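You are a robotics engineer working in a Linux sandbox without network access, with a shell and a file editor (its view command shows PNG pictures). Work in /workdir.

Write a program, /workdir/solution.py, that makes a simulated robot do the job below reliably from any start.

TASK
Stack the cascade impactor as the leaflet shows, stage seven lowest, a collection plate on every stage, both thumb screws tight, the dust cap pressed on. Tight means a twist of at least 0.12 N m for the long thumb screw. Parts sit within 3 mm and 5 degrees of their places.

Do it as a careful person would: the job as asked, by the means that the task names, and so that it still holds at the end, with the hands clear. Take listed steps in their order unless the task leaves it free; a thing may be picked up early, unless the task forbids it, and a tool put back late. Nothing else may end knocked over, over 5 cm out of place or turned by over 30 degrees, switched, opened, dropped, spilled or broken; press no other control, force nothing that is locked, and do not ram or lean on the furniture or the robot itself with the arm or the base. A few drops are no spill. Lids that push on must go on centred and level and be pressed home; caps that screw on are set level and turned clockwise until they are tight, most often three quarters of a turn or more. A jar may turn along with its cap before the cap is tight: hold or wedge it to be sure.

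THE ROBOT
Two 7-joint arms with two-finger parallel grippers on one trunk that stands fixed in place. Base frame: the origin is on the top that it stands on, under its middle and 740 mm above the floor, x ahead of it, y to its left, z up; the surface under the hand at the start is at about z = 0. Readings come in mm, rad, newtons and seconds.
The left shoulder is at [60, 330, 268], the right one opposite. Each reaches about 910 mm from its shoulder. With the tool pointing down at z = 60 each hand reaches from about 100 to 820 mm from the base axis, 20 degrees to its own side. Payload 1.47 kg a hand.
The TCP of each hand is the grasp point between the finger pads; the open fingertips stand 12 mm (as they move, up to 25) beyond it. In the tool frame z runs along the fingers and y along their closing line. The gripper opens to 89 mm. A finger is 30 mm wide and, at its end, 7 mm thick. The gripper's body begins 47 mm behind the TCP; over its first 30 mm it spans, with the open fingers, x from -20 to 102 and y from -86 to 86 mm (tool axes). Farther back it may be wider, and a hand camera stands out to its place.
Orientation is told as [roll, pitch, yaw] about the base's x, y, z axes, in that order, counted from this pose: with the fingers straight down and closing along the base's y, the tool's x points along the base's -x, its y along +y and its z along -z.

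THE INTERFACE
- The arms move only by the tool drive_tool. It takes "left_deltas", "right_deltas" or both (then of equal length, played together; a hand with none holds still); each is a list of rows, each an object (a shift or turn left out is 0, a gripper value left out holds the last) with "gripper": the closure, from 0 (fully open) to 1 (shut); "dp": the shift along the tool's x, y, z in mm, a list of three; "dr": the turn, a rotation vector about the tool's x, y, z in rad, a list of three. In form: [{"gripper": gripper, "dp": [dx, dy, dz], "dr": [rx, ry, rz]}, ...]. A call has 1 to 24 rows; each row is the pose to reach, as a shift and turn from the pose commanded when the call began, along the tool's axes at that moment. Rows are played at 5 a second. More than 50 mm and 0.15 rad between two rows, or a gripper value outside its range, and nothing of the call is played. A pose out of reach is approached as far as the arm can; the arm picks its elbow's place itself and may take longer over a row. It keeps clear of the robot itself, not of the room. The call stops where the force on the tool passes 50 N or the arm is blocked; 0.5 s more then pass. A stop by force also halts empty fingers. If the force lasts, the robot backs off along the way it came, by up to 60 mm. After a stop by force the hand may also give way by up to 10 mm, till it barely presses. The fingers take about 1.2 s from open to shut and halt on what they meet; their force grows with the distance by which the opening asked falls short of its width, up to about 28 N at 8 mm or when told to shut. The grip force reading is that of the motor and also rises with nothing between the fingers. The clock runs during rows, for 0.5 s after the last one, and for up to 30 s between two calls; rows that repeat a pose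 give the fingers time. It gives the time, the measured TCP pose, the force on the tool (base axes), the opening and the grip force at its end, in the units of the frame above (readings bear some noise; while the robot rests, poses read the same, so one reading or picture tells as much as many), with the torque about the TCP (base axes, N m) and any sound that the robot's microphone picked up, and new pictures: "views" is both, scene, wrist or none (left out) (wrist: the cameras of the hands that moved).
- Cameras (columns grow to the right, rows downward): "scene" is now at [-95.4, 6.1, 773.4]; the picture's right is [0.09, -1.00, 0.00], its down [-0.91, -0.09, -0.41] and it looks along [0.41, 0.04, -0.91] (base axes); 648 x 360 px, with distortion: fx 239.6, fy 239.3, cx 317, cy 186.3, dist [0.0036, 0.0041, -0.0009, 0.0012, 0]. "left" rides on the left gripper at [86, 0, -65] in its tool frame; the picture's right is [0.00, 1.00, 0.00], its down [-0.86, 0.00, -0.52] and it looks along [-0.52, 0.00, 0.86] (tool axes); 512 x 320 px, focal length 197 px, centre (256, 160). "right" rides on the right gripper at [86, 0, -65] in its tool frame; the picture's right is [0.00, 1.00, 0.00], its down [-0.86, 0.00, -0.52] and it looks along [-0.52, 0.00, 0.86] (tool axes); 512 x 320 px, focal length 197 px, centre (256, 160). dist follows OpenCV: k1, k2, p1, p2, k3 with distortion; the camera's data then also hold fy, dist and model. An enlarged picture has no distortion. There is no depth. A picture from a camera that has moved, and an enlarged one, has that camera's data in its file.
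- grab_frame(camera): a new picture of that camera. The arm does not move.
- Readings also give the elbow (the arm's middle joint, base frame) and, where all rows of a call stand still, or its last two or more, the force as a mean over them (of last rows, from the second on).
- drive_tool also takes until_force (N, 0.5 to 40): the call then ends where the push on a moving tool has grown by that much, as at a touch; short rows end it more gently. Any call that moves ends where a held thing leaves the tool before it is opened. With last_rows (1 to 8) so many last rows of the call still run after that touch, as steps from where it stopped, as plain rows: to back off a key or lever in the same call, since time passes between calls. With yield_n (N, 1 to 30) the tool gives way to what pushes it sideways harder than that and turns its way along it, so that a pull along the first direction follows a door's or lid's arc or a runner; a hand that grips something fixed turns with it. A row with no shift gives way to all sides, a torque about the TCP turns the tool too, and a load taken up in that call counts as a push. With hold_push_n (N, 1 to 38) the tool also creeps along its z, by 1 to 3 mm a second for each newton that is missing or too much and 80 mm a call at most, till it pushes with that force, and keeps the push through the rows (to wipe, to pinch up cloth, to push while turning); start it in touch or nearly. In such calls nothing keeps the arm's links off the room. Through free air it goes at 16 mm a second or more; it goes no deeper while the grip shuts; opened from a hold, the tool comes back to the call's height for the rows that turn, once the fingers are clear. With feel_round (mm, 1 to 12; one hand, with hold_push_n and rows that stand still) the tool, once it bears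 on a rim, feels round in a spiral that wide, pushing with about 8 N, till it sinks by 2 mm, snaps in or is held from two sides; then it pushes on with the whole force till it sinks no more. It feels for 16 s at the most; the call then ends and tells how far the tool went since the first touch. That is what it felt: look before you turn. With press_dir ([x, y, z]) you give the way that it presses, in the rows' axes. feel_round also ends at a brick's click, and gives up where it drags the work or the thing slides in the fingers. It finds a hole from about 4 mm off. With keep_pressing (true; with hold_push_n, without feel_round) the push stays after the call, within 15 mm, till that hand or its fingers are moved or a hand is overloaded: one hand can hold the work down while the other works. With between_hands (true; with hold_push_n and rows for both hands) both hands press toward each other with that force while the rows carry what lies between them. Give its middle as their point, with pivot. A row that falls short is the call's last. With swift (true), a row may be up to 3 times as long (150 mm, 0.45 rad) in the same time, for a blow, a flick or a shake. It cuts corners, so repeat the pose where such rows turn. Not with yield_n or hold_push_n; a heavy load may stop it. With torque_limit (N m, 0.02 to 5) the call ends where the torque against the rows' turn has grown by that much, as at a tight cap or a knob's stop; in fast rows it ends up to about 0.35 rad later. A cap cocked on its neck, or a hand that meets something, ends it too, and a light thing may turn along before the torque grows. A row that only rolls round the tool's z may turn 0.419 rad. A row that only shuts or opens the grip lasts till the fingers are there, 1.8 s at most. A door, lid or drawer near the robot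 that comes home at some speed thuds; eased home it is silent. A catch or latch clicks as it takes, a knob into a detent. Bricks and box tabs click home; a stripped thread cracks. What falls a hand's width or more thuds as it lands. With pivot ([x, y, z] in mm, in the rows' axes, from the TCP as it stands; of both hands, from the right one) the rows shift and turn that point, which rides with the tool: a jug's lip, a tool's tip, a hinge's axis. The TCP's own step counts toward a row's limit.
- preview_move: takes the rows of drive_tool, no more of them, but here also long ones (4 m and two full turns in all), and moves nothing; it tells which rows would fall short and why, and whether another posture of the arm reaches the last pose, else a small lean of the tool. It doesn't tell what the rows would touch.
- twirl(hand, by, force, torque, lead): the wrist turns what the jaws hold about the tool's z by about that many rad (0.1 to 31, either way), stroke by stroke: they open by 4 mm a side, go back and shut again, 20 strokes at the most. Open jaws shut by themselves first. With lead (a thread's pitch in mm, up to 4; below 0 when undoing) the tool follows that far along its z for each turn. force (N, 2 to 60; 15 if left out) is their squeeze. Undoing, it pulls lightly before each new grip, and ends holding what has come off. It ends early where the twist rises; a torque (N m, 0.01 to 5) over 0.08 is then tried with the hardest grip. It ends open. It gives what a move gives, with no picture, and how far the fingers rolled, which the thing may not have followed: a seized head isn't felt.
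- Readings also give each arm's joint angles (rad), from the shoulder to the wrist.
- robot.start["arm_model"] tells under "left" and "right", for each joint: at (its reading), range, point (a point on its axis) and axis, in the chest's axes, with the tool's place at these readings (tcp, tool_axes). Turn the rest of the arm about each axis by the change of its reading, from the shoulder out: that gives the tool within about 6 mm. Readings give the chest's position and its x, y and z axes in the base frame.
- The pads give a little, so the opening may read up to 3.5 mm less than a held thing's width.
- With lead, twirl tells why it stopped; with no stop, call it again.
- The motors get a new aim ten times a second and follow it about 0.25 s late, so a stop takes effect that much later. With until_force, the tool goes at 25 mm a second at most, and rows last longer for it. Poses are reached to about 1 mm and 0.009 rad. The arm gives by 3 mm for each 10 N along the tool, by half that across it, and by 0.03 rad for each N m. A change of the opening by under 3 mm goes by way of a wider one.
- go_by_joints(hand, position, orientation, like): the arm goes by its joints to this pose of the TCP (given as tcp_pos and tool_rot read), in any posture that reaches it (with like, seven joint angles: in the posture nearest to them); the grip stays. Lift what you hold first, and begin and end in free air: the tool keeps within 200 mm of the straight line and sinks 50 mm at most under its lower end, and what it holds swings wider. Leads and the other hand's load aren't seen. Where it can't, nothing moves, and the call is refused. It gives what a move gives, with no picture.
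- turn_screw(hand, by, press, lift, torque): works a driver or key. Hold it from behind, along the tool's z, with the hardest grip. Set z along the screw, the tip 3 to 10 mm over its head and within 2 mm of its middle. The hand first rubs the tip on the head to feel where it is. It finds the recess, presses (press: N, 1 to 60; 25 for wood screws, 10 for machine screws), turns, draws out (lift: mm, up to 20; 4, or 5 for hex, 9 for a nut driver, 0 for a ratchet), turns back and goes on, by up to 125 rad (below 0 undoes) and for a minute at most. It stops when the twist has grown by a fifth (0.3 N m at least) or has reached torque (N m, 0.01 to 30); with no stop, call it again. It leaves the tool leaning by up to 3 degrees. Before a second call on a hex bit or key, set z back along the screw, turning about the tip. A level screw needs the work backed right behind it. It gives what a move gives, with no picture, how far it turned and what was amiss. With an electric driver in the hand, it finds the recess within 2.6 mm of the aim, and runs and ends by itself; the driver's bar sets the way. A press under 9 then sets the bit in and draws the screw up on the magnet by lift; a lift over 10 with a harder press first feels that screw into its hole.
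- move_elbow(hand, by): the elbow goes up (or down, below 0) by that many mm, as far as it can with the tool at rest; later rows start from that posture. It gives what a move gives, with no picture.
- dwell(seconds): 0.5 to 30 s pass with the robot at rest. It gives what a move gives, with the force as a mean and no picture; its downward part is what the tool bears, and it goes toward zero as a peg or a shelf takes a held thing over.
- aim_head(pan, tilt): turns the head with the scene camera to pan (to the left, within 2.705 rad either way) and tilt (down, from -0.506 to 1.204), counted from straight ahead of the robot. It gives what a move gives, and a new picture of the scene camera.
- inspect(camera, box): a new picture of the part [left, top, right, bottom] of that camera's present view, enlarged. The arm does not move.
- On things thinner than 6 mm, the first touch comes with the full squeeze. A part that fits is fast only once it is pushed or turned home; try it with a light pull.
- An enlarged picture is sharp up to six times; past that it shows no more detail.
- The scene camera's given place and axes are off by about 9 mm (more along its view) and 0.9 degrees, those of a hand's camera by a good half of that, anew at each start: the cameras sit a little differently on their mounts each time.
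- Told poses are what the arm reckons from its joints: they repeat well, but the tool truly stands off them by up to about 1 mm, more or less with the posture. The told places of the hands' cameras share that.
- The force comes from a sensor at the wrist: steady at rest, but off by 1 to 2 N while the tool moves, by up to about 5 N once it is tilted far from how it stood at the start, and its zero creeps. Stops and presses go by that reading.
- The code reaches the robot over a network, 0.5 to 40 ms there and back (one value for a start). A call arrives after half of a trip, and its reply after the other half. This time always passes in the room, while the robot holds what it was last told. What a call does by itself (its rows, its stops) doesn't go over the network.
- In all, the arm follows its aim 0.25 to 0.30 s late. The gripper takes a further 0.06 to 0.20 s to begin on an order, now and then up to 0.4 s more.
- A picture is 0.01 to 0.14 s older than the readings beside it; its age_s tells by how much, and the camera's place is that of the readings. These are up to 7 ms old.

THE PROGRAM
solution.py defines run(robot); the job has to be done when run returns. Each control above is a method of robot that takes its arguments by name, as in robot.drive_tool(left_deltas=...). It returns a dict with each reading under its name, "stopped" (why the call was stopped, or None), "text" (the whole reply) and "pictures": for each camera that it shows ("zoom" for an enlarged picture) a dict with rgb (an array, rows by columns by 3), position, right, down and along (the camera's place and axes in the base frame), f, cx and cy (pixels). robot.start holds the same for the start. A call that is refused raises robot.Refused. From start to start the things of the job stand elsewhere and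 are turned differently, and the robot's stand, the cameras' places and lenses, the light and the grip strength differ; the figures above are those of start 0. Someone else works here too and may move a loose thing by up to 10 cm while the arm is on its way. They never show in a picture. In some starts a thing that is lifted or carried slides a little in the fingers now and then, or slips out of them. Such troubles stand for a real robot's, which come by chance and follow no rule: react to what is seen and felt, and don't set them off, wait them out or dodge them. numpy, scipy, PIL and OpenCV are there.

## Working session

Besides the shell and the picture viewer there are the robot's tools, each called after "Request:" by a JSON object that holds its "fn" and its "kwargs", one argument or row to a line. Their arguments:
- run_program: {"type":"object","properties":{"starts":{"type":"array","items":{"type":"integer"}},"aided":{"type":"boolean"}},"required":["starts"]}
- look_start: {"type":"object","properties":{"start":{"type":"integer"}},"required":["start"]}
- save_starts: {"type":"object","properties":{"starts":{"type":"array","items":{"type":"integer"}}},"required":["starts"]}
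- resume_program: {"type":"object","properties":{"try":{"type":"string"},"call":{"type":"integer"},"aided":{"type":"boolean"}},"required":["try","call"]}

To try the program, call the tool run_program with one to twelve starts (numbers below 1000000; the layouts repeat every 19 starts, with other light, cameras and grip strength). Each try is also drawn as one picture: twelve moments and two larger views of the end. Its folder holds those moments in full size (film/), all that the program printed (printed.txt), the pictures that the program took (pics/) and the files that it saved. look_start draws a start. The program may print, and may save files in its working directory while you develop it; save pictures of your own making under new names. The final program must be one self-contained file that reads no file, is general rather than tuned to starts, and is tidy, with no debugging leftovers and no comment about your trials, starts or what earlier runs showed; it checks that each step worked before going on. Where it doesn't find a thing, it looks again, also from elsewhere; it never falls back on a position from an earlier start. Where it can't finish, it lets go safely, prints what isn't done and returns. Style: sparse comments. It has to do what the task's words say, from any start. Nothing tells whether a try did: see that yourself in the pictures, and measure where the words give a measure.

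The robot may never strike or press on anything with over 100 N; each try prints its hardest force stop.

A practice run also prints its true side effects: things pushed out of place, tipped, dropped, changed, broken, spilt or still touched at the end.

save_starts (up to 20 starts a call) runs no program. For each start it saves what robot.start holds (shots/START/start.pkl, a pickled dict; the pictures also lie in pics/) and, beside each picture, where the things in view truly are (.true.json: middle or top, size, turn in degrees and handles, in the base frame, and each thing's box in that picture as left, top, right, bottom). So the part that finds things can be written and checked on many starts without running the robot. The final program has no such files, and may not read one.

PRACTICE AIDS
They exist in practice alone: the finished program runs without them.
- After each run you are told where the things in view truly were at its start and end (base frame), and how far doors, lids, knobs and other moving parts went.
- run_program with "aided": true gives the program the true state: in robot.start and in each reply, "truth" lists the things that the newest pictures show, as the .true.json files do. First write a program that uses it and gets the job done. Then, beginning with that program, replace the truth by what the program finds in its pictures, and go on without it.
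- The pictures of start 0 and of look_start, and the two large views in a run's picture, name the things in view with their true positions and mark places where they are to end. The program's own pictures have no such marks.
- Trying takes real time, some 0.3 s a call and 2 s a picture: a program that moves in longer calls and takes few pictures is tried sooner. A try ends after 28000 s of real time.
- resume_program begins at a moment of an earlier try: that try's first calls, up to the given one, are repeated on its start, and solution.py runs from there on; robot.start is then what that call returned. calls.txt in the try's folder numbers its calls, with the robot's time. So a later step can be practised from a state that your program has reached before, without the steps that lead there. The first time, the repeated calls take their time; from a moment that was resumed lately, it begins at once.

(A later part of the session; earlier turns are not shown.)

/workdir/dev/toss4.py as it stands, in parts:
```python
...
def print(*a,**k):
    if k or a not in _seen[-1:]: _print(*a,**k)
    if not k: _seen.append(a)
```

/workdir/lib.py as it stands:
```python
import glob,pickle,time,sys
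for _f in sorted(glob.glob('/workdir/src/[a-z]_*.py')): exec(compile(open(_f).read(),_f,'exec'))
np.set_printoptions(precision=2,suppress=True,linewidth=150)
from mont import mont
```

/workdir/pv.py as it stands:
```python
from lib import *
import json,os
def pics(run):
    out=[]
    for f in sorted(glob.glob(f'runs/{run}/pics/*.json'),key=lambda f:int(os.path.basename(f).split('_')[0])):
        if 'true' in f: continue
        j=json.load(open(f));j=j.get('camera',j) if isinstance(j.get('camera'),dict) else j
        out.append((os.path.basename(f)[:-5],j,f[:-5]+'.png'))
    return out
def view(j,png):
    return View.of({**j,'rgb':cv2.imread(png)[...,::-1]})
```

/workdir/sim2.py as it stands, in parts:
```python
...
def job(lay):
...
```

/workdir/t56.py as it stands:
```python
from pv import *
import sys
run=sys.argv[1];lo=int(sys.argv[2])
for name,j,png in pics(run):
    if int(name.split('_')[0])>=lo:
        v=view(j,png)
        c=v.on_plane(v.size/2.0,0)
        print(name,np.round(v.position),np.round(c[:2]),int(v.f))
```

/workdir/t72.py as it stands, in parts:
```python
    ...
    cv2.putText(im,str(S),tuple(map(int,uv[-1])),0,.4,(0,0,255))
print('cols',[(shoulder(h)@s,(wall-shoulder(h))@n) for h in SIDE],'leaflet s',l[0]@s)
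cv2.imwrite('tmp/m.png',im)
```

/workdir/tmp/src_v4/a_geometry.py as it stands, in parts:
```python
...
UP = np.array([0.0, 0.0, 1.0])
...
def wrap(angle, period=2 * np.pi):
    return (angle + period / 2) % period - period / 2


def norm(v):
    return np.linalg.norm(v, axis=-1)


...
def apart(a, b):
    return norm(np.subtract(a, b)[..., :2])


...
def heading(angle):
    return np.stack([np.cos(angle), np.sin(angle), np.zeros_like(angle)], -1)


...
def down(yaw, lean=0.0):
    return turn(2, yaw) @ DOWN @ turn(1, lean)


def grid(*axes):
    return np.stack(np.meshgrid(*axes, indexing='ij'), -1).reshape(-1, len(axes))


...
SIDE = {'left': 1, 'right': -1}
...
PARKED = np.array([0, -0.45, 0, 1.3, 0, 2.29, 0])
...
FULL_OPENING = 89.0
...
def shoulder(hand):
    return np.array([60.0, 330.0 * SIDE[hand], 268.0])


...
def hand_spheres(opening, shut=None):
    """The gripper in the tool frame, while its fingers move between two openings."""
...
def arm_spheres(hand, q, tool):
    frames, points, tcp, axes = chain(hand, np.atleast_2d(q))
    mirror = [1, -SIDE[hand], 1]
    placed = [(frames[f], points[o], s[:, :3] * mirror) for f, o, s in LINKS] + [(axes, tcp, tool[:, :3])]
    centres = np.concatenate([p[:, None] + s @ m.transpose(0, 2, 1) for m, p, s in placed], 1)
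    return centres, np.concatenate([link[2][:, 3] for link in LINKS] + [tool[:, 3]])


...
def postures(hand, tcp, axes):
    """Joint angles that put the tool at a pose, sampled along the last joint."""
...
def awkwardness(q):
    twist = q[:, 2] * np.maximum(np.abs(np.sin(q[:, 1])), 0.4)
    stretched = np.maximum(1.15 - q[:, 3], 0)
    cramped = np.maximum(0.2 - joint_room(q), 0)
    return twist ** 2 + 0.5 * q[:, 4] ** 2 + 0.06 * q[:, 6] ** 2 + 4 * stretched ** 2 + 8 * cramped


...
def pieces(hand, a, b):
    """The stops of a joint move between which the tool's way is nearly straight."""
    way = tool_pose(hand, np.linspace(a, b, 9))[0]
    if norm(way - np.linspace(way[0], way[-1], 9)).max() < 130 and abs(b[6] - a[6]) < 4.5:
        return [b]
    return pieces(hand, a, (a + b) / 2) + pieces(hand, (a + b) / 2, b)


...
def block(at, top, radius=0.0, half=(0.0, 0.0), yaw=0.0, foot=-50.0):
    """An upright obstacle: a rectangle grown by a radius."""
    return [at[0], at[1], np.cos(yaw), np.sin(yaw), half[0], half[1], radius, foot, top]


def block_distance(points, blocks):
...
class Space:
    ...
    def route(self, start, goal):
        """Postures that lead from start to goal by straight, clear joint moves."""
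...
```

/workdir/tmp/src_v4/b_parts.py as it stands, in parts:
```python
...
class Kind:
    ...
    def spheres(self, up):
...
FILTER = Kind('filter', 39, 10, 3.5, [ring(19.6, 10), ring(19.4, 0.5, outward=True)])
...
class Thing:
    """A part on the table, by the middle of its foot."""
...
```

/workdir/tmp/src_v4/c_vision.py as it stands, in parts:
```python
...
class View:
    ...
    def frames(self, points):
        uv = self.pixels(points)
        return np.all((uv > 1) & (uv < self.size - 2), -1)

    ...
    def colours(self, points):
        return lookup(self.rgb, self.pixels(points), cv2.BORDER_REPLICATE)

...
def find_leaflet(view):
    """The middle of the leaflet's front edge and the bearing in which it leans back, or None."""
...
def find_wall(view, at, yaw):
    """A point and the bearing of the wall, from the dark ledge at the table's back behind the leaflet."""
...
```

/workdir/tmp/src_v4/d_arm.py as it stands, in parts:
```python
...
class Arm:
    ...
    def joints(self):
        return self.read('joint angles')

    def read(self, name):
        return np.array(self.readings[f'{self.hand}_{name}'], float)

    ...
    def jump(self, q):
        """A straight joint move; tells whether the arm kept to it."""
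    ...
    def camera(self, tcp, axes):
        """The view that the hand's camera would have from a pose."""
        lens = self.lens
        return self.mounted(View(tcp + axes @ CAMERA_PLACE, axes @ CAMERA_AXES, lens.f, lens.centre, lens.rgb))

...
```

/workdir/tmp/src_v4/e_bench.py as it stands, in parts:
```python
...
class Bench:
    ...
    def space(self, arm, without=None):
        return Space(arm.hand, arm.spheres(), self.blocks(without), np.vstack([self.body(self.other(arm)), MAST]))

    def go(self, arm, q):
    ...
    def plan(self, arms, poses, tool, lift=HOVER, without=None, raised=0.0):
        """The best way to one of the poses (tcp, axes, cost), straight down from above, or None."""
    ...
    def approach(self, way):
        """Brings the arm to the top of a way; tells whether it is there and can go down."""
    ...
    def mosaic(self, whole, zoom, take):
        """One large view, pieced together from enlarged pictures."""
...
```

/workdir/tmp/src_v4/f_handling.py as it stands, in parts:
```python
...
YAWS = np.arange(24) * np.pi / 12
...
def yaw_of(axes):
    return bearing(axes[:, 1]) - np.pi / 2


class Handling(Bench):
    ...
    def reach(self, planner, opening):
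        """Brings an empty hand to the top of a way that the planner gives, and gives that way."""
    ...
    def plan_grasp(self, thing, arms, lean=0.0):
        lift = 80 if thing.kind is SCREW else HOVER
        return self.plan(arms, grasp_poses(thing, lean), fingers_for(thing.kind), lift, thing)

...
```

View /workdir/tmp/m.png

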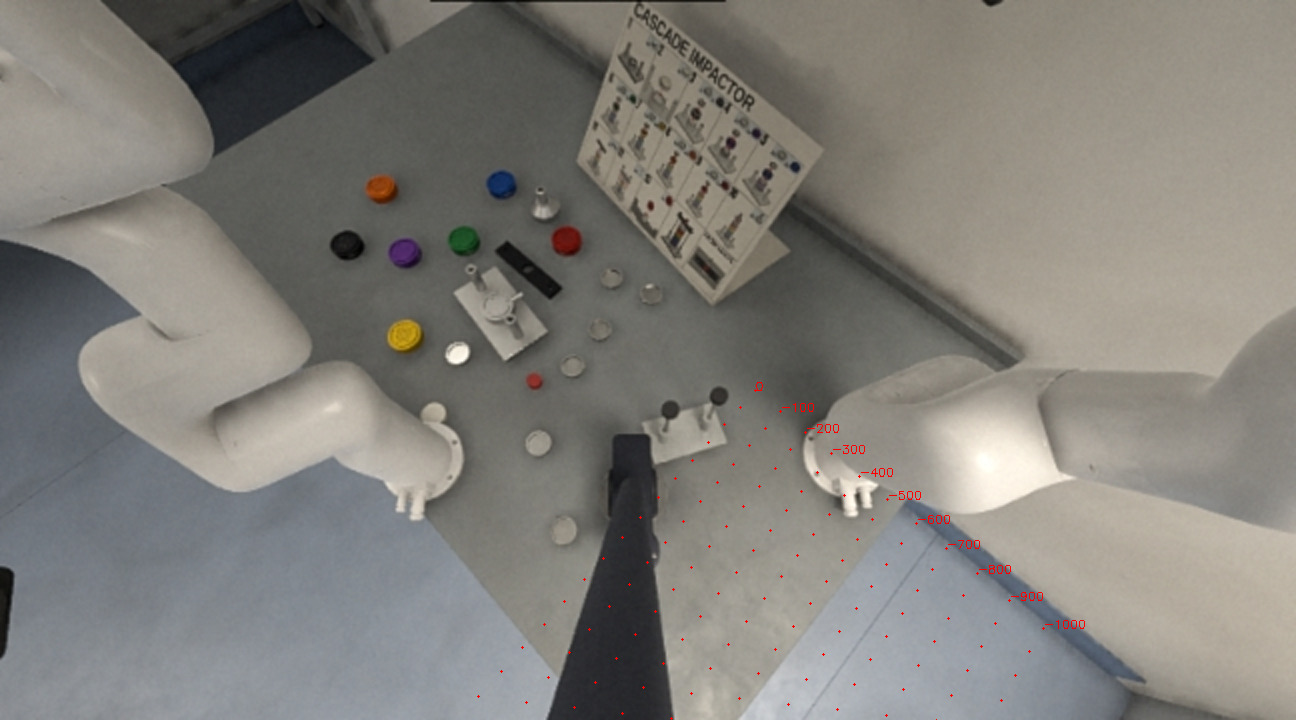

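```bash
cd /workdir && sed -n 1,95p src/c_vision.py; sed -n 1,131p src/b_parts.py | tail -100
```

```text
# ---------------------------------------------------------------- pictures

def edge_field(image):
    """Edge strength relative to the local contrast, as a vector at twice the angle of the edge's normal."""
    smooth = cv2.GaussianBlur(image, (0, 0), 0.8)
    gx, gy = cv2.Sobel(smooth, -1, 1, 0) / 8, cv2.Sobel(smooth, -1, 0, 1) / 8
    xx, yy, xy = (gx * gx).sum(2), (gy * gy).sum(2), (gx * gy).sum(2)
    energy = xx + yy
    scale = cv2.dilate(energy, np.ones((5, 5))) + 4 * np.median(energy[::3, ::3]) + 0.3
    return np.dstack([(xx - yy) / scale, 2 * xy / scale])


def without_shadows(field):
    levels = (127.5 + 127 * field).astype(np.uint8)
    return field + 1 - np.dstack([cv2.medianBlur(part, 13) for part in cv2.split(levels)]) / np.float32(127)


def lookup(image, uv, border=cv2.BORDER_CONSTANT):
    flat = np.clip(uv, -9999, 9999).astype(np.float32).reshape(-1, uv.shape[-2], 2)
    values = cv2.remap(image, flat, None, cv2.INTER_LINEAR, borderMode=border)
    return values.reshape(uv.shape[:-1] + image.shape[2:])


def distinct(ranked, spacing, count):
    kept = []
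    while len(ranked) and len(kept) < count:
        kept.append(ranked[0])
        ranked = ranked[norm(ranked - ranked[0]) > spacing]
    return np.array(kept)


class View:
    def __init__(self, position, axes, f, centre, rgb):
        self.position, self.axes, self.f, self.centre = position, axes, f, np.array(centre)
        self.rgb = np.asarray(rgb, np.float32)
        self.size = np.array(self.rgb.shape[1::-1])
        self.fields = {}
        self.told = self.tool = None
        self.close = False

    @classmethod
    def of(cls, picture):
        rgb, f, centre = picture['rgb'], picture['f'], (picture['cx'] - 0.5, picture['cy'] - 0.5)
        if 'dist' in picture:
            lens = np.array([[f, 0, centre[0]], [0, f, centre[1]], [0, 0, 1]])
            rgb = cv2.undistort(np.ascontiguousarray(rgb), lens, np.array(picture['dist'], float))
        axes = spin(rotvec(np.stack([picture[k] for k in ('right', 'down', 'along')], 1)))
        return cls(np.array(picture['position'], float), axes, f, centre, rgb)

    def pixels(self, points):
        seen = (points - self.position) @ self.axes
        return seen[..., :2] / np.maximum(seen[..., 2:], 1) * self.f + self.centre

    def on_plane(self, uv, z):
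        rays = np.insert((uv - self.centre) / self.f, 2, 1, -1) @ self.axes.T
        return self.position + rays * (z - self.position[2]) / np.minimum(rays[..., 2:], -0.05)

    def frames(self, points):
        uv = self.pixels(points)
        return np.all((uv > 1) & (uv < self.size - 2), -1)

    def grain(self, points):
        """The stretch of the table that a pixel covers."""
        steps = np.stack([self.pixels(points + e) - self.pixels(points) for e in np.eye(3)[:2]], -1)
        return np.maximum(np.abs(np.linalg.det(steps)), 1e-6) ** -0.5

    def colours(self, points):
        return lookup(self.rgb, self.pixels(points), cv2.BORDER_REPLICATE)

    def edges(self, blur=0):
        if not self.fields:
            self.fields[0] = without_shadows(edge_field(self.rgb)) if self.close else edge_field(self.rgb)
        if blur not in self.fields:
            self.fields[blur] = cv2.GaussianBlur(self.fields[0], (0, 0), blur)
        return self.fields[blur]

    def match(self, outline, at, axes, blur=0):
        """How well an outline lies on edges, from about 0 to 1, for one pose or many."""
        seen_axes = (axes.swapaxes(-1, -2) @ self.axes).astype(np.float32)
        outline = outline.astype(np.float32)
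        points = outline[:, 0] @ seen_axes + ((at - self.position) @ self.axes).astype(np.float32)[..., None, :]
        ways = outline[:, 1] @ seen_axes
        flat = points[..., :2] / np.maximum(points[..., 2:], 1)
        dx, dy = np.moveaxis(ways[..., :2] - flat * ways[..., 2:], -1, 0)
        field = lookup(self.edges(blur), flat * self.f + self.centre.astype(np.float32))
        along = (field[..., 0] * (dy * dy - dx * dx) - 2 * field[..., 1] * dx * dy) / (dx * dx + dy * dy + 1e-9)
        return along.mean(-1)

    def facing(self, outline, at, axes):
        return outline[((self.position - at - outline[:, 0] @ axes.T) * (outline[:, 2] @ axes.T)).sum(1) > 0]

    def fit(self, outline, at, axes, across, depth=0.0, turns=(0, 0, 0), pivot=None):
        """The best (place, axes, match) of an outline within the given ranges, found from coarse to fine."""
        self.outline = np.vstack(outline)

    @property
    def waist(self):
        """The height of the middle of a turned part's widest band."""
        r, z = SECTIONS[self].T
        return z[r == r.max()].mean()

    def spheres(self, up):
        if self is SCREW:
            tip = waist_height(self, up) * UP - self.waist * up
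            return beads(tip + 4 * up, tip + SHANK * up, 4, 12)
        if self is YOKE:
            return np.c_[grid(np.linspace(-68, 68, 7), [-10, 0, 10], [6]), np.full(21, 6)]
        rim = (self.width / 2 - 5) * heading(np.arange(8) * np.pi / 4)
        return np.c_[np.vstack([rim, np.zeros(3)]) + 5 * UP, np.full(9, 5)]


SEAT_HEIGHT, STAGE_PITCH, LUG_HEIGHT, CONE_SHOULDER = 34.0, 18.0, 2.0, 32.0
POST_SPAN, POST_HEIGHT, SHANK, STAND_FLOOR, STAND_HEIGHT = 60.0, 75.0, 143.0, 8.0, 60.0
THREAD_PITCH = 1.0
STAGE_ORDER = ['black', 'purple', 'blue', 'green', 'yellow', 'orange', 'red']
HUES = {'red': 0, 'orange': 24, 'yellow': 48, 'green': 138, 'blue': 218, 'purple': 272}

POSTS = np.vstack([ring(r, z, s * POST_SPAN) for s in (1, -1) for r, z in ((8.9, 75), (5.9, 75), (3.15, 72))])
BASE = Kind('base', 90, 75, 16, [spigot(SEAT_HEIGHT), POSTS, rectangle(85, 45, 12, pitch=5)], 170)
STAGE = Kind('stage', 56, 22, 3.5, [spigot(STAGE_PITCH), ring(28, 0.6, outward=True)])
PLATE = Kind('plate', 39, 10, 3.5, [ring(19.6, 10), ring(17.2, 10), ring(19.4, 0.5, outward=True)])
FILTER = Kind('filter', 39, 10, 3.5, [ring(19.6, 10), ring(19.4, 0.5, outward=True)])
CONE = Kind('cone', 56, 62, 3.5, [ring(27.9, 18), ring(15, 32), ring(8.9, 60.8), ring(8, 62), ring(5.4, 62),
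                                  ring(28, 0.6, outward=True)])
YOKE = Kind('yoke', 32, 11, 2.5, [rectangle(74, 16, 11), rectangle(74, 16, 0, True), ring(9.8, 11),
                                  ring(3.8, 11, POST_SPAN), ring(3.8, 11, -POST_SPAN)], 148)
SCREW = Kind('screw', 24, 155, 143.5, [ring(11.1, 155), ring(11.8, SHANK + 0.6, outward=True)], border=35)
CAP = Kind('cap', 24, 15.4, 4, [ring(10.4, 15.4), ring(11.9, 14), ring(11.9, 0.3, outward=True)])
POST = Kind('post', 18, POST_HEIGHT, 20, [ring(8.9, POST_HEIGHT)])
ROD = Kind('shank', 5, 12, 1.5, [rectangle(55, 2.4, 7)], 110)
FOOTPRINT = np.vstack([POSTS, rectangle(85, 45, 12)])
TUBE_TOP = np.vstack([ring(8.9, -1.2), ring(8, 0), ring(5.4, 0)])
YOKE_HOLE = np.vstack([ring(3.8, 0), ring(3.8, -YOKE.height, outward=True) * [[1], [1], [-1]]])
SCREW_TIP = np.vstack([line((0, s * r, a), (0, s * r, b), (-1, 0, 0), 2)
                       for s in (1, -1) for r, a, b in ((3, 0, 14), (2.4, 18, 40))]
                      + [ring(3, 0, outward=True), ring(2.4, 14, outward=True)] * 2)

# (radius, height) round the sections of the turned parts: up the outside and back through the inside
SECTIONS = {kind: np.array(section, float) for kind, section in {
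    STAGE: [(28, 0), (28, 18), (24, 18), (23.8, 22), (20.4, 22), (20.2, 18), (0, 18), (0, 14), (24.8, 14), (24.8, 0)],
    CONE: [(28, 0), (28, 18), (15, 32), (9, 32), (9, 62), (5.4, 62), (0, 14), (24.8, 14), (24.8, 0)],
    PLATE: [(19.5, 0), (19.5, 10), (17.2, 10), (17.2, 3), (0, 3), (0, 0)],
    FILTER: [(19.5, 0), (19.5, 10), (0, 10), (0, 0)],
    CAP: [(11.9, 0), (11.9, 14), (10.4, 15.4), (0, 15.4), (0, 11), (9.3, 11), (9.3, 0)],
    SCREW: [(2.6, 0), (2.6, SHANK), (11.7, SHANK), (11.7, 155), (0, 155), (0, 0)],
}.items()}


def waist_height(kind, up):
    """How high a turned part's waist is when it rests on the table with its axis pointing this way."""
    r, z = SECTIONS[kind].T
    return np.max(r * norm(up[:2]) + (kind.waist - z) * up[2])


class Thing:
    """A part on the table, by the middle of its foot."""

    def __init__(self, kind, at, yaw=0.0, colour=None, score=0.0):
        self.kind, self.at, self.yaw, self.colour, self.score = kind, np.array(at, float), yaw, colour, score
        self.rough = self.relayed = False
        self.filter_votes = {FILTER: 1, PLATE: -1}.get(kind, 0)

    @property
    def name(self):
        return f'{self.colour} {self.kind.name}' if self.colour else self.kind.name

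    def blocks(self):
        at, kind = self.at, self.kind
        grown = 8.0 if self.rough and kind.height > 70 else 0.0
        if kind is BASE:
            posts = [block(at + s * POST_SPAN * heading(self.yaw), POST_HEIGHT, 9 + grown) for s in (1, -1)]
            return posts + [block(at, 12, grown, (85, 45), self.yaw), block(at, SEAT_HEIGHT + 4, 28 + grown),
                            block(at, 27, 4 + grown, (0, 46), self.yaw)]
        if kind is YOKE:
            return [block(at, at[2] + kind.height, grown, (74, 16), self.yaw)]
        if kind is CONE:
            return [block(at, at[2] + top, radius) for top, radius in ((19, 28), (26, 22), (32, 15), (62, 9))]
        return [block(at, at[2] + kind.height, kind.width / 2 + grown)]

    def resembles(self, other):
        return self.name == other.name or {self.kind, other.kind} == {PLATE, FILTER}

    def outranks(self, earlier):
        """Whether this sighting is to be believed over an earlier one at the same place."""
        if self.resembles(earlier):
            return earlier.rough or not self.rough
        weight, earlier_weight = (t.score * t.kind.length * (0.6 if t.rough else 1) for t in (self, earlier))
        return weight > earlier_weight


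def overlap(a, b, margin=-8.0):
    small, large = sorted((a, b), key=lambda thing: thing.kind.length)
    return block_distance(small.at * [1, 1, 0] - 20 * UP, large.blocks()) < small.kind.width / 2 + margin
```

```bash
cd /workdir && export OMP_NUM_THREADS=1; cat > t73.py <<'E'
from pv import *
run=sys.argv[1]
L=pics(run)
def over(i):
    v=view(*L[i][1:]);tiles=iter(L[i+1:i+10])
    sharp=Bench.mosaic(None,v,3,lambda box:view(*next(tiles)[1:]))
    v.rgb=cv2.resize(sharp.rgb,tuple(v.size.tolist()),interpolation=cv2.INTER_AREA);return v,sharp
i=[k for k,x in enumerate(L) if x[0].endswith('scene') and int(x[0].split('_')[0])>0][0]
v,sharp=over(i);l=find_leaflet(v);w=find_wall(v,*l);print(L[i][0],l,w)
wall,f=w;n=heading(f);s=heading(f+np.pi/2)
print('cols',[(shoulder(h)@s,(wall-shoulder(h))@n) for h in SIDE],'leaflet s',l[0]@s)
S=np.arange(-700,1100,1.5);D=np.arange(-150,100,1.5)
g=(wall@n+D[::-1,None,None])*n+S[None,::-1,None]*s
rows=[]
for name,vv in [('head',sharp)]+[(x[0],view(*x[1:])) for x in L if x[0].split('_')[1] in('left','right') and int(x[0].split('_')[0])<330]:
    fr=vv.frames(g)&(apart(g,vv.position)<(1500 if name=='head' else 650))
    if fr[70].mean()<.15: continue
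    im=np.ascontiguousarray((vv.colours(g)*fr[...,None])[...,::-1].clip(0,255).astype(np.uint8))
    im[66,::4]=(0,0,255);cv2.putText(im,name,(3,14),0,.5,(0,255,255));rows.append(im)
print(len(rows));cv2.imwrite('tmp/m.png',np.vstack(rows[:7]))
E
python3 t73.py 050_start277; grep -n "go_by_joints" -c runs/050_start277/calls.txt; python3 t56.py 050_start277 0 | grep -v zoom | awk 'NR>10' | tr -s ' ' | tr '\n' ';' | cut -c1-2500
```

```text
006_scene (array([490.14, -12.08,   0.  ]), np.float64(-0.9114659647406826)) (array([ 646.5 , -159.65,    0.  ]), np.float64(-0.756465964740683))
cols [(np.float64(281.1791632892979), np.float64(762.6156673686065)), (np.float64(-198.81649701108566), np.float64(309.6210028384392))] leaflet s 327.62133620922447
7
522
121_left [362. 204. 394.] [140. 296.] 197;131_left [-373. -63. 395.] [-196. 101.] 197;141_left [476. 631. 395.] [290. 787.] 197;149_right [117. 52. 394.] [334. -50.] 197;158_right [ -76. -627. 394.] [ 23. -408.] 197;167_left [404. 210. 248.] [258. 248.] 197;174_right [ 69. -69. 394.] [ 286. -173.] 197;204_right [ 384. -120. 394.] [198. 33.] 197;256_left [494. 607. 395.] [573. 380.] 197;290_left [-370. 179. 395.] [-144. 260.] 197;318_left [440. 399. 395.] [329. 612.] 197;327_right [-180. -432. 394.] [ -6. -598.] 197;333_scene [-100. -0. 770.] [221. -25.] 245;349_right [323. 110. 394.] [ 92. 179.] 197;362_left [-369. 178. 395.] [-145. 261.] 197;373_right [ -76. -626. 395.] [ 23. -409.] 197;380_left [436. 418. 394.] [420. 178.] 197;386_left [352. 753. 394.] [513. 573.] 197;394_left [402. 208. 248.] [257. 246.] 197;403_right [474. -26. 394.] [289. 125.] 197;433_left [307. 418. 395.] [290. 177.] 197;460_left [288. 98. 394.] [120. 269.] 197;480_right [-179. -227. 394.] [ -7. -62.] 197;513_left [404. 212. 249.] [258. 249.] 197;520_right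 [473. -26. 395.] [290. 126.] 197;549_left [307. 418. 394.] [292. 177.] 197;576_left [288. 97. 395.] [119. 267.] 197;596_right [-180. -227. 394.] [ -6. -64.] 197;618_left [404. 211. 249.] [258. 249.] 197;625_right [474. -26. 394.] [288. 126.] 197;654_left [306. 418. 395.] [292. 178.] 197;682_left [288. 98. 395.] [120. 266.] 197;702_right [-179. -227. 394.] [ -6. -61.] 197;726_left [404. 211. 249.] [257. 250.] 197;733_right [473. -26. 394.] [289. 125.] 197;762_left [307. 417. 394.] [293. 177.] 197;788_left [288. 98. 394.] [120. 269.] 197;808_right [-179. -227. 394.] [ -5. -62.] 197;854_left [567. 245. 395.] [547. 483.] 197;862_right [-179. -433. 394.] [ -5. -598.] 197;868_scene [-100. -0. 770.] [221. -25.] 245;885_right [323. 111. 395.] [ 94. 180.] 197;897_left [-369. 179. 394.] [-143. 260.] 197;907_right [ -76. -626. 394.] [ 23. -408.] 197;914_left [437. 417. 396.] [421. 178.] 197;920_left [351. 755. 395.] [512. 577.] 197;928_left [403. 208. 249.] [256. 246.] 197;937_right [474. -26. 394.] [289. 127.] 197;965_left [307. 418. 395.] [290. 177.] 197;992_left [288. 98. 395.] [120. 269.] 197;1011_right [-179. -227. 394.] [ -6. -62.] 197;1035_left [404. 211. 249.] [257. 250.] 197;1042_right [473. -27. 394.] [290. 126.] 197;1073_left [307. 418. 394.] [290. 177.] 197;1099_left [289. 97. 394.] [119. 270.] 197;1119_right [-179. -227. 394.] [ -5. -62.] 197;
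```

View /workdir/tmp/m.png

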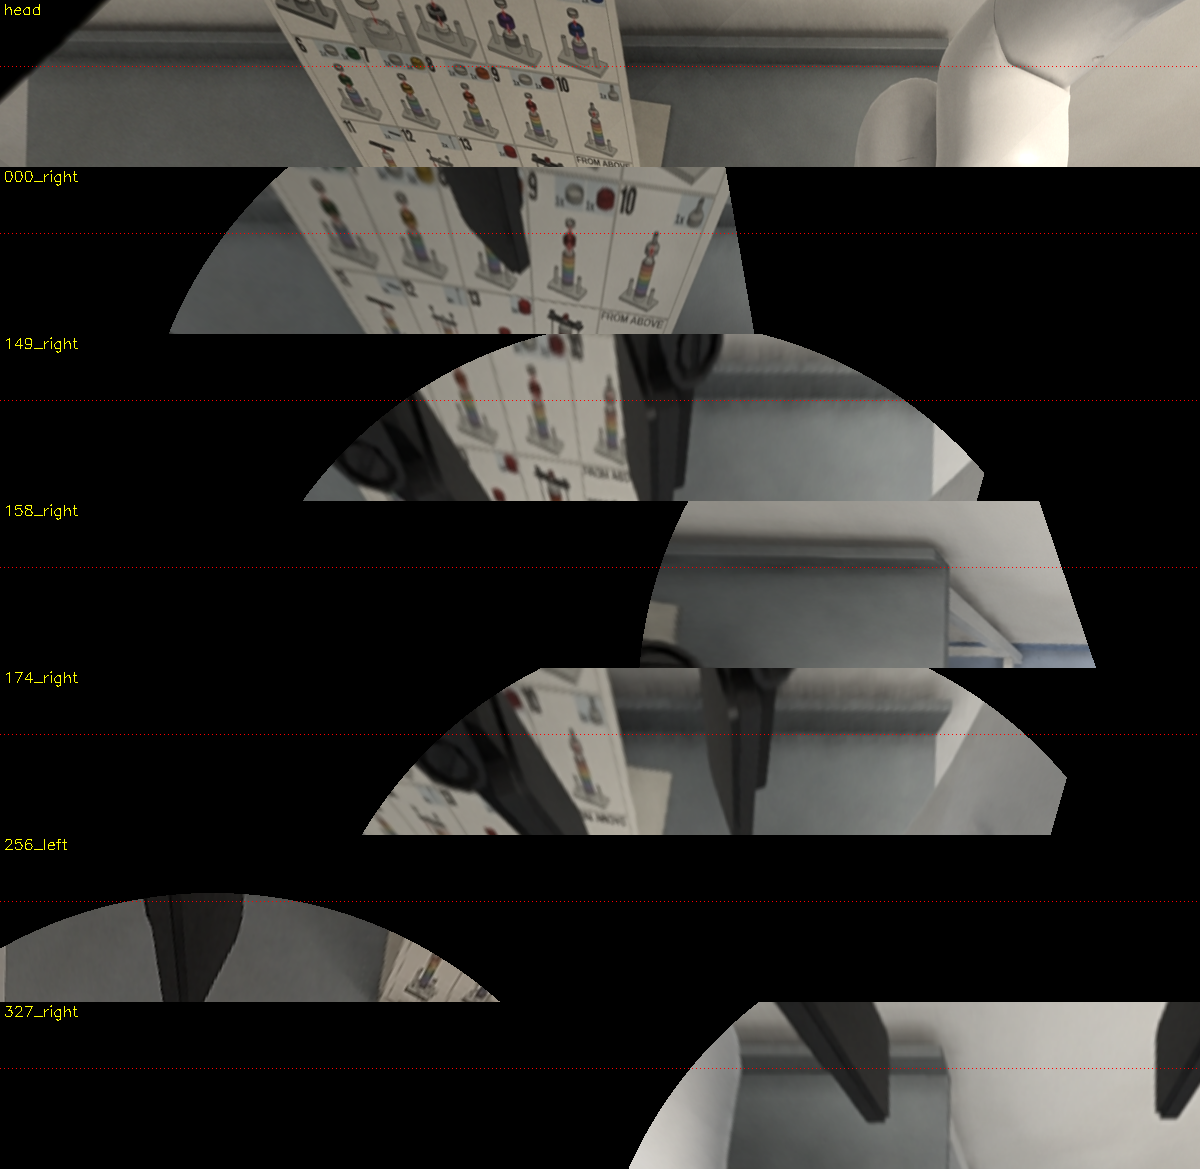

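```bash
cd /workdir && sed -n 30,140p src/d_arm.py
```

```text
            reply = getattr(self.robot, control)(**arguments)
        except self.robot.Refused as refusal:
            raise Blocked(f'{control} refused: {refusal}')
        self.readings.update(reply)
        if self.load and control != 'dwell' and 'left the tool' in str(reply.get('stopped')):
            self.aim = self.pose
            raise Dropped(f'the {self.load.thing.name} has slipped out')
        return reply

    def spheres(self):
        if self.load is None:
            return hand_spheres(self.opening)
        return np.vstack([hand_spheres(self.load.thing.kind.width), self.load.spheres()])

    def jump(self, q):
        """A straight joint move; tells whether the arm kept to it."""
        for stop in pieces(self.hand, self.joints, q):
            tcp, axes = tool_pose(self.hand, stop)
            reply = self.call('go_by_joints', hand=self.hand, position=tcp.tolist(), like=stop.tolist(),
                              orientation=Rotation.from_matrix(axes @ DOWN).as_euler('xyz').tolist())
            self.aim = tcp, axes
            if reply['stopped'] or norm(self.pose[0] - tcp) > 8:
                self.aim = self.pose
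                raise Trouble(f"the {self.hand} arm was stopped: {reply['stopped']}")
            if np.abs(self.joints - stop).max() > 0.45:
                DEBUG('DEVIATED', self.hand, stop, self.joints)
                return False
        return True

    def rows(self, tcp, axes, step):
        origin, frame = self.aim
        shift, twist = (tcp - origin) @ frame, rotvec(frame.T @ axes)
        count = int(max(norm(shift) / step, norm(twist) / 0.14)) + 1
        return [{'dp': (shift * k / count).tolist(), 'dr': (twist * k / count).tolist()} for k in range(1, count + 1)]

    def can_play(self, rows):
        return 'fall short' not in self.call('preview_move', **{f'{self.hand}_deltas': rows})['text']

    def reaches(self, tcp, axes):
        return self.can_play(self.rows(tcp, axes, 40)[-24:])

    def drive(self, rows, **options):
        origin, frame = self.aim
        reply = self.call('drive_tool', **{f'{self.hand}_deltas': rows}, **options)
        shift, twist = frame @ rows[-1].get('dp', np.zeros(3)), np.array(rows[-1].get('dr', np.zeros(3)))
        self.aim = origin + shift, frame @ spin(twist)
        if {'hold_push_n', 'yield_n'} & set(options) or 'out of reach' in reply['text']:
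            self.aim = self.pose
        elif reply['stopped']:
            share = (self.pose[0] - origin) @ shift / max(shift @ shift, 1e-6)
            self.aim = origin + shift * share, frame @ spin(twist * share)
        return reply

    def move(self, tcp, axes=None, step=30, **options):
        """A straight move of the tool; tells whether it got there."""
        axes = self.aim[1] if axes is None else axes
        while True:
            rows = self.rows(tcp, axes, step)
            reply = self.drive(rows[:24], **options)
            if reply['stopped'] or 'out of reach' in reply['text']:
                return False
            if len(rows) <= 24:
                return True

    def shift(self, by, **options):
        return self.move(self.aim[0] + by, **options)

    def grip(self, opening):
        if opening != self.opening:
            self.opening = opening
            self.drive([{'gripper': float(np.clip(1 - opening / FULL_OPENING, 0, 1))}] * 2)
        return float(self.read('grip_width'))

    def holds(self):
        return self.read('grip_width') > self.load.thing.kind.width / 2

    def roll_rows(self, goal):
        """Rows that bring the last joint to an angle, counted clockwise."""
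        angle = goal - joint_signs(self.hand)[6] * self.joints[6]
        return [{'dr': [0, 0, turned]} for turned in np.linspace(0, angle, int(abs(angle) / 0.41) + 2)[1:]]

    def roll(self, goal, opening, **options):
        """Sets the fingers and turns about the tool's axis; tells whether the turn was completed."""
        rows = self.roll_rows(goal)
        if opening != self.opening:
            self.opening = opening
            rows.insert(0, {'gripper': 1 - opening / FULL_OPENING})
        tcp = self.aim[0]
        if self.drive(rows, **options)['stopped']:
            self.aim = tcp, self.pose[1]
            return False
        return True

    def twirl(self, angle, torque):
        """Turns a knob on; tells whether the twist rose to the torque."""
        reply = self.call('twirl', hand=self.hand, by=angle, lead=THREAD_PITCH, torque=torque)
        self.aim, self.opening = self.pose, float(self.read('grip_width'))
        return 'torque asked' in str(reply['stopped'])

    def settle(self, point, goal, tolerance=0.3, level=False):
        """Corrects the aim until a point of the tool frame stands over the goal, or at it."""
        for attempt in range(10):
            tcp, axes = self.pose
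            error = (goal - tcp - axes @ point) * [1, 1, level]
            if norm(error) < tolerance + 0.03 * attempt or norm(error) > 5:
                break
            self.shift(0.7 * error)

    def on_load(self, points):
        """Where points of the held part are."""
        tcp, axes = self.pose
```

```bash
cd /workdir && export OMP_NUM_THREADS=1; tail -24 runs/050_start277/calls.txt | tr '\n' ';'; echo; python3 t56.py 050_start277 478 | sed -n '1,16p'; grep -n "^def job" -A14 sim2.py; cat > t74.py <<'E'
import sim2,lib
from sim2 import *
j=job(11);wall,f=np.array([646.5,-159.65,0]),-0.7565
j.fixtures[-1]=block(wall + 500 * heading(f), 2000, 0, (500, 2000), f)
arm=j.arms[1];print(arm.hand)
for a in j.arms: a.jump(PARKED+a.joints[0]*np.eye(7)[0])
for tw in (-1.5,0,1.5):
    tcp=shoulder('right')*[1,1,0]+240*heading(2.8)+330*UP;axes=down(2.8+np.pi+tw)
    if norm(arm.camera(tcp,axes).position-[-179,-227,394])<15: break
else:
  for az,r,tw in grid(np.arange(-2.8, 2.9, 0.4), [240, 370, 500], [-1.5, 0, 1.5]):
    tcp=shoulder('right')*[1,1,0]+r*heading(az)+330*UP;axes=down(az+np.pi+tw)
    if norm(arm.camera(tcp,axes).position-[-179,-227,394])<15: print(az,r,tw);break
way=j.plan([arm],[(tcp,axes,0)],arm.spheres(),0);print(way.postures,way.cost,way.park)
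_g=j.arms[0].robot.go_by_joints
def g(hand,position,orientation,like):
    c,r=arm_spheres(hand,np.array(like),hand_spheres(89))
    print('  ',hand,np.array(like),np.round(position),'wall',(block_distance(c,j.fixtures[-1:])-r).min().round());return _g(hand,position,orientation,like)
j.arms[0].robot.go_by_joints=g
j.approach(way);print('back')
q=arm.joints.copy()
for p in (-2.8,-1.8,0):
    try: print(p,[ (x.round(2).tolist(),len(pieces('right',q,x))) for x in j.space(arm).route(q,PARKED+p*np.eye(7)[0])])
    except Blocked as e: print(e)
j.go(arm,PARKED-1.8*np.eye(7)[0])
E
python3 t74.py
```

```text
1049 1802.4 s go_by_joints;1050 1805.7 s go_by_joints;1051 1806.7 s go_by_joints;1052 1806.7 s inspect;1053 1810.2 s go_by_joints;1054 1814.1 s go_by_joints;1055 1816.8 s go_by_joints;1056 1818.0 s go_by_joints;1057 1818.1 s grab_frame;1058 1818.2 s inspect;1059 1818.2 s inspect;1060 1818.3 s inspect;1061 1818.3 s inspect;1062 1826.7 s go_by_joints;1063 1829.1 s go_by_joints;1064 1830.6 s go_by_joints;1065 1833.3 s go_by_joints;1066 1836.3 s go_by_joints;1067 1837.7 s go_by_joints;1068 1839.7 s go_by_joints;1069 1842.5 s go_by_joints;1070 1845.6 s drive_tool;1071 1848.2 s drive_tool;1072 1850.8 s drive_tool;
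480_right [-179. -227.  394.] [ -7. -62.] 197
481_zoom [-179. -227.  394.] [  31. -344.] 372
482_zoom [-179. -227.  395.] [ 437. -141.] 371
483_zoom [-179. -227.  395.] [-286.  -13.] 371
484_zoom [-179. -227.  394.] [-68. 381.] 371
495_zoom [ -25. -311.  317.] [ -49. -372.] 659
497_zoom [  17. -414.  317.] [ -36. -379.] 593
513_left [404. 212. 249.] [258. 249.] 197
514_zoom [404. 212. 249.] [314. 237.] 941
515_zoom [404. 212. 249.] [313. 239.] 705
520_right [473. -26. 395.] [290. 126.] 197
521_zoom [473. -27. 395.] [567. 195.] 372
522_zoom [473. -27. 395.] [321. 576.] 371
523_zoom [474. -27. 394.] [ 273. -156.] 371
524_zoom [474. -27. 395.] [-144.   18.] 371
526_zoom [355. -30. 227.] [313. -72.] 444
88:def job(lay):
89-    r=Robot(pickle.load(open(f'shots/{lay%19}/start.pkl','rb')));j=J[0]=Job(r)
90-    for a in j.arms: a.jump(PARKED+np.eye(7)[0]*.5)
91-    things,j.fixtures,_=M[lay%19];j.fixtures=[list(b) for b in j.fixtures];j.fixtures[-1][6]=float(__import__("os").environ.get("W",0))
92-    L=pickle.load(open(glob.glob(f'runs/01[012]_start{57+lay%19}/log.pkl')[0],'rb'));T=uniq(L['T'])
93-    for k,at,yaw,c,s in things:
94-        if k not in('plate','filter'): j.note(Thing(KINDS[k],at,yaw,c,s))
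95-    for t in T:
96-        n=short(t['name']);k=KINDS.get(n.split()[-1])
97-        if k: j.note(Thing(k,[*t['centre'][:2],8*(k is SCREW)],np.radians(t['yaw']),n.split()[0] if k is STAGE else None,1))
98-    j.on_table+=[t.at for t in j.things];j.cells=np.zeros((1,3));j.unseen=np.ones(1)
99-    return j
100-def one(lay):
101-    j=job(lay);t0=time.time();txt=[]
102-    try:
right
2.3999999999999995 240.0 1.5
[[ 2.57 -0.83 -0.1   2.41 -0.08  1.56 -1.4 ]] 0.4389856297316379 [ 0.4  -0.45  0.    1.3   0.    2.29  0.  ]
   left [ 0.4  -0.45  0.    1.3   0.    2.29  0.  ] [246. 251. 592.] wall 468.0
   right [ 2.54 -0.88 -0.18  2.04 -0.15  1.96 -1.53] [ -27. -168.  450.] wall 72.0
   right [ 2.57 -0.83 -0.1   2.41 -0.08  1.56 -1.4 ] [-117. -168.  330.] wall 82.0
back
-2.8 [([2.5, -1.07, -0.21, 2.49, -0.19, 1.71, -1.53], 1), ([-2.8, -0.45, 0.0, 1.3, 0.0, 2.29, 0.0], 4)]
-1.8 [([2.23, -0.79, -0.12, 2.46, -0.33, 1.98, -1.25], 1), ([-1.79, -0.6, -0.12, 1.36, -0.1, 2.37, -0.16], 3), ([-1.8, -0.45, 0.0, 1.3, 0.0, 2.29, 0.0], 2)]
0 [([2.23, -0.79, -0.12, 2.46, -0.33, 1.98, -1.25], 1), ([0.0, -0.45, 0.0, 1.3, 0.0, 2.29, 0.0], 2)]
   right [ 2.23 -0.79 -0.12  2.46 -0.33  1.98 -1.25] [  63. -178.  307.] wall 79.0
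   right [ 0.22 -0.69 -0.12  1.91 -0.21  2.17 -0.7 ] [ 226. -375.  460.] wall 63.0
   right [-1.79 -0.6  -0.12  1.36 -0.1   2.37 -0.16] [ -23. -445.  592.] wall 192.0
   right [-1.8  -0.45  0.    1.3   0.    2.29  0.  ] [  14. -527.  592.] wall 130.0
```

View /workdir/runs/050_start277/film/11_1851s.png

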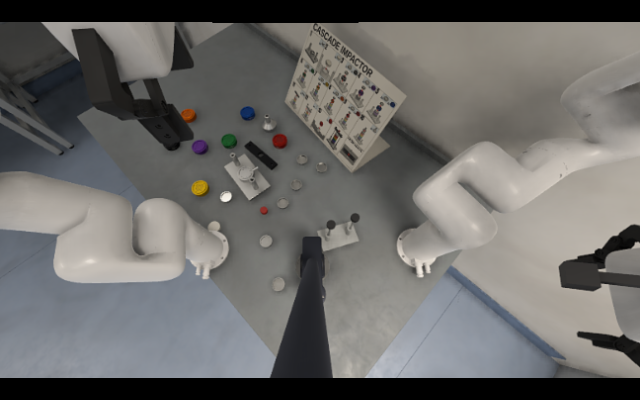

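```bash
cd /workdir && export OMP_NUM_THREADS=1; cat > t75.py <<'E'
exec(open('t74.py').read().split("print('back')")[0].rstrip(';'))
at=np.array([-45,-376,13.]);yaws=YAWS;arms=j.arms
for a in arms:a.calibrated=True
for k in range(3):
    poses = [(at + z * UP + 15 * heading(yaw), down(yaw), z / 100) for yaw in yaws for z in (150, 240)]
    way = j.reach(partial(j.plan, arms, poses, hand_spheres(FULL_OPENING), 0), FULL_OPENING)
    print('VIEW',way.arm.hand,way.cost,way.tcp,way.arm.camera(way.tcp,way.axes).position,awkwardness(way.postures))
    arms, yaws = [way.arm], yaws[np.abs(wrap(yaws - yaw_of(way.axes))) > 1.4]
print('grasp')
j.things=[t for t in j.things if t.kind is not FILTER]
f=Thing(FILTER,[134,323,0]);j.things.append(f)
for lean in (0,-.2,.25,-.4,.5,.75):
    for a in j.arms:
        w=j.plan_grasp(f,[a],lean);print(lean,a.hand,w and (w.cost,yaw_of(w.axes),w.postures[0]))
E
python3 t75.py; sed -n '/^class Job/,$p' src/h_job.py | grep -n "def " 
```

```text
right
2.3999999999999995 240.0 1.5
[[ 2.57 -0.83 -0.1   2.41 -0.08  1.56 -1.4 ]] 0.4389856297316379 [ 0.4  -0.45  0.    1.3   0.    2.29  0.  ]
   left [ 0.4  -0.45  0.    1.3   0.    2.29  0.  ] [246. 251. 592.] wall 468.0
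   right [ 2.54 -0.88 -0.18  2.04 -0.15  1.96 -1.53] [ -27. -168.  450.] wall 72.0
   right [ 2.57 -0.83 -0.1   2.41 -0.08  1.56 -1.4 ] [-117. -168.  330.] wall 82.0
   right [ 2.22 -0.76 -0.15  2.11 -0.24  2.55 -1.14] [  95. -263.  435.] wall 82.0
   right [ 0.92 -0.5   0.16  1.87 -0.25  2.12 -0.64] [ 206. -168.  448.] wall 191.0
   right [ 0.27 -0.7   0.22  1.75  0.09  2.38 -0.31] [ 141. -233.  501.] wall 225.0
   right [-1.47 -0.45  0.    1.3   0.    2.29  0.6 ] [  80. -531.  592.] wall 70.0
   right [-1.72  0.41 -1.3   1.45  0.2   2.22  0.51] [-266. -471.  366.] wall 164.0
   right [-1.89  0.46 -1.54  1.96  0.49  2.06  0.9 ] [-234. -377.  253.] wall 163.0
   right [-1.72  1.39 -2.45  2.01  0.58  2.71  0.38] [-136. -456.  359.] wall 91.0
   right [-1.48  1.76 -2.66  2.35  0.48  2.46  0.66] [ -72. -424.  309.] wall 10.0
   right [-1.47  1.97 -2.79  2.66  0.49  2.4   0.6 ] [ -49. -390.  253.] wall 5.0
VIEW right 11.397590540421886 [ -48.88 -390.49  253.  ] [ -26.57 -307.23  318.3 ] [7.62]
   right [-1.8   1.64 -2.92  2.35  0.28  2.16  1.56] [ -33. -306.  380.] wall 64.0
   right [-1.5   1.91 -2.75  2.68  0.51  2.33  2.4 ] [ -58. -369.  253.] wall 9.0
VIEW right 11.463538445754986 [ -57.99 -368.5   253.  ] [  16.66 -411.6   318.3 ] [7.64]
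   right [-1.96  1.69 -2.64  2.16  0.54  2.16  0.44] [-150. -292.  379.] wall 120.0
   right [-1.52  1.96 -2.84  2.7   0.4   2.37 -1.6 ] [ -31. -372.  253.] wall 11.0
VIEW right 11.759439096935953 [ -30.51 -372.12  253.  ] [-113.77 -394.43  318.3 ] [7.96]
grasp
0 left None
0 right None
-0.2 left None
-0.2 right None
0.25 left None
0.25 right None
-0.4 left None
-0.4 right None
0.5 left None
0.5 right None
0.75 left None
0.75 right None
3:    def base(self):
6:    def stacked(self, kind):
9:    def seat(self):
14:    def locate(self, arm, outline, at, yaw=0.0, slack=8, sweep=0.0, depth=1.5):
23:    def locate_seat(self, arm):
29:    def locate_base(self, arm):
33:    def place_stack(self, at, yaw):
40:    def locate_posts(self, arm):
43:    def fetch(self, name, kind, goal, yaws=lambda: YAWS, lift=HOVER):
59:    def site_cost(self, at):
68:    def reach_post(self, lag):
70:        def planner():
80:    def drag_post(self, way, side, by):
87:    def ease_base(self):
99:        def lag(end):
112:    def prepare(self):
122:    def make_way(self):
142:    def stack_part(self, name):
170:    def look_past_load(self, arm):
180:    def fit_yoke(self):
200:    def post(self, side):
203:    def hole(self, side):
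207:    def enter_yoke(self, arm, side, yaw):
209:        def see_yoke(at, axes, slack):
236:    def insert_screw(self, side):
254:    def screw_at(self, side):
257:    def see_knob(self, arm, screw):
266:    def reach_knob(self, screw):
293:    def wind_back(self, arm, screw, angle):
298:    def run_down(self, side):
324:    def tighten(self, side):
344:    def touch_top(self, arm, top):
352:    def put_cap(self):
368:    def press_cap(self):
380:    def review_stack(self, name):
412:    def free_hands(self, keep=None):
432:    def attempt(self, name, step):
449:    def give_up(self):
460:    def steps(self):
469:def run(robot):
```

```bash
cd /workdir && tail -125 src/h_job.py
```

```text
            self.check_load(arm)
            self.look_past_load(arm)
            goal = self.locate(arm, TUBE_TOP, cone.at + CONE.height * UP, depth=0)[0] - CAP_DEPTH * UP
            gap = self.lower(arm, goal, yaw, CAP_DEPTH + 3)
            DEBUG('cap', gap, arm.read('force'))
            if gap < CAP_DEPTH / 2:
                cap = self.let_go(arm)
                cap.at = goal
                return self.stack.append(cap)
            arm.shift((HOVER - gap) * UP, step=15)
        raise Trouble('the cap does not go over the tube')

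    def press_cap(self):
        cap = self.stacked(CAP)[0]
        arm = self.reach(lambda: self.plan_grasp(cap, self.arms), 50).arm
        top = self.locate(arm, CAP.outline, cap.at, depth=0)[0] + CAP.height * UP
        if self.touch_top(arm, top) < CAP_DEPTH / 2:
            arm.drive([{}] * 10, hold_push_n=22)
        proud, push = arm.pose[0][2] - fingertip(4) - top[2], arm.read('force')[2]
        DEBUG('pressed', proud, arm.read('force'))
        arm.shift(HOVER * UP, step=15)
        if abs(proud) > 3 or push < 15:
            raise Trouble('the cap is not home')

    def review_stack(self, name):
        """Looks whether the stack is still in its place, and whether the next part has come to lie on it."""
        arms = [arm for arm in self.arms if arm.calibrated and not arm.load]
        if not arms:
            return
        base, cones = self.base, self.stacked(CONE)
        crown, top = (TUBE_TOP, cones[0].at + CONE.height * UP) if cones else (spigot(0), self.seat())
        poses = [(top + 150 * UP, down(yaw, lean), -lean) for yaw in YAWS for lean in (0, -0.2)]
        arm = self.reach(lambda: self.plan(arms, poses, hand_spheres(60), 0), 60).arm
        whole = np.vstack([crown + np.outer([1, 0, 0], top[2] * UP), FOOTPRINT])
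        view = arm.picture()
        fits = [view.fit(whole, base.at + by, turn(2, base.yaw), 16, 0, (0, 0, 0.5))
                for by in grid(*[np.arange(-105, 106, 30)] * 2, [0])]
        unmoved = view.fit(whole, base.at, turn(2, base.yaw), 6, 0, (0, 0, 0.25))
        for at, axes, _ in [unmoved] + sorted(fits, key=lambda fit: -fit[2])[:2]:
            at = at + top[2] * UP
            seen, _, score = arm.close_up(at + crown[:, 0]).fit(crown, at, np.eye(3), 6, 1.5)
            DEBUG('review', top, seen, base.yaw, yaw_of(axes), score)
            if score > 0.33:
                if apart(seen, top) > 3 or abs(wrap(yaw_of(axes) - base.yaw)) > 0.04:
                    self.place_stack(seen, yaw_of(axes))
                break
        self.scan(view, False)
        if name in STACKED:
            kind = kind_of(name)
            at = self.seat() + 3 * UP
            seen = examine(arm.close_up(at + kind.outline[:, 0], 25), kind, at, 20, 2)
            DEBUG('on top', seen and (seen.name, seen.at, seen.score))
            if seen and seen.name == name and seen.score > 0.3:
                seen.relayed = True
                self.things.append(seen)

    def free_hands(self, keep=None):
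        """Lifts the hands clear, and puts down what they still hold."""
        for arm in self.arms:
            arm.aim = arm.pose
            if arm.load and arm.call('dwell', seconds=1.5) and not arm.holds():
                if arm.load.thing.kind in SECTIONS:
                    self.fallen, self.fell_at = arm.load.thing, arm.pose[0] * [1, 1, 0]
                arm.load = None
                self.doubt(arm.pose[0])
            if not arm.load and arm.opening < 30:
                arm.grip(min(arm.read('grip_width') + FINGER_GAP, FULL_OPENING))
            for _ in range(5):
                if self.space(arm).clearance(arm.joints)[0] < 10 and arm.pose[0][2] < 400 or arm.pose[0][2] < 130:
                    arm.shift(45 * UP, step=5)
        for arm in self.arms:
            if arm.load and arm.load.thing is self.fallen:
                self.put_fallen_down(arm)
            elif arm.load and arm.load.thing.kind is not keep:
                self.set_aside(arm, {})

    def attempt(self, name, step):
        done, self.failed_ways = len(self.stack), []
        for trial in range(ATTEMPTS):
            try:
                if trial:
                    self.free_hands(keep=SCREW)
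                    with suppress(Blocked):
                        self.review_stack(name)
                if self.fallen and (trial < 3 or not self.named(self.fallen.name)):
                    self.recover()
                self.fallen = None
                return len(self.stack) > done or step()
            except Trouble as trouble:
                print(f'{name}: {trouble}')
                DEBUG('TROUBLE', name, trouble)
        raise Trouble(f'gave up after {ATTEMPTS} attempts')

    def give_up(self):
        try:
            self.free_hands()
        except Trouble:
            for arm in self.arms:
                if arm.load:
                    arm.load = None
                    arm.shift(-arm.pose[0][2] * UP, step=5, until_force=3)
                    arm.grip(FULL_OPENING)
                    arm.shift(HOVER * UP)

    def steps(self):
        steps = [('survey', self.prepare)] + [(name, partial(self.stack_part, name)) for name in STACKED]
        steps.append(('yoke', self.fit_yoke))
        for side in SCREW_SIDES:
            steps += [('screw', partial(self.insert_screw, side)), ('screwing in', partial(self.run_down, side))]
        steps += [('tightening', partial(self.tighten, side)) for side in reversed(SCREW_SIDES)]
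        return steps + [('cap', self.put_cap), ('pressing the cap', self.press_cap)]


def run(robot):
    job = Job(robot)
    steps = job.steps()
    try:
        while steps:
            job.attempt(*steps[0])
            del steps[0]
            DEBUG(_state(job))
        print('The impactor is assembled.')
    except Trouble as trouble:
        print(f"Stopped: {trouble}. Not done: {', '.join(name for name, _ in steps)}.")
        job.give_up()
```

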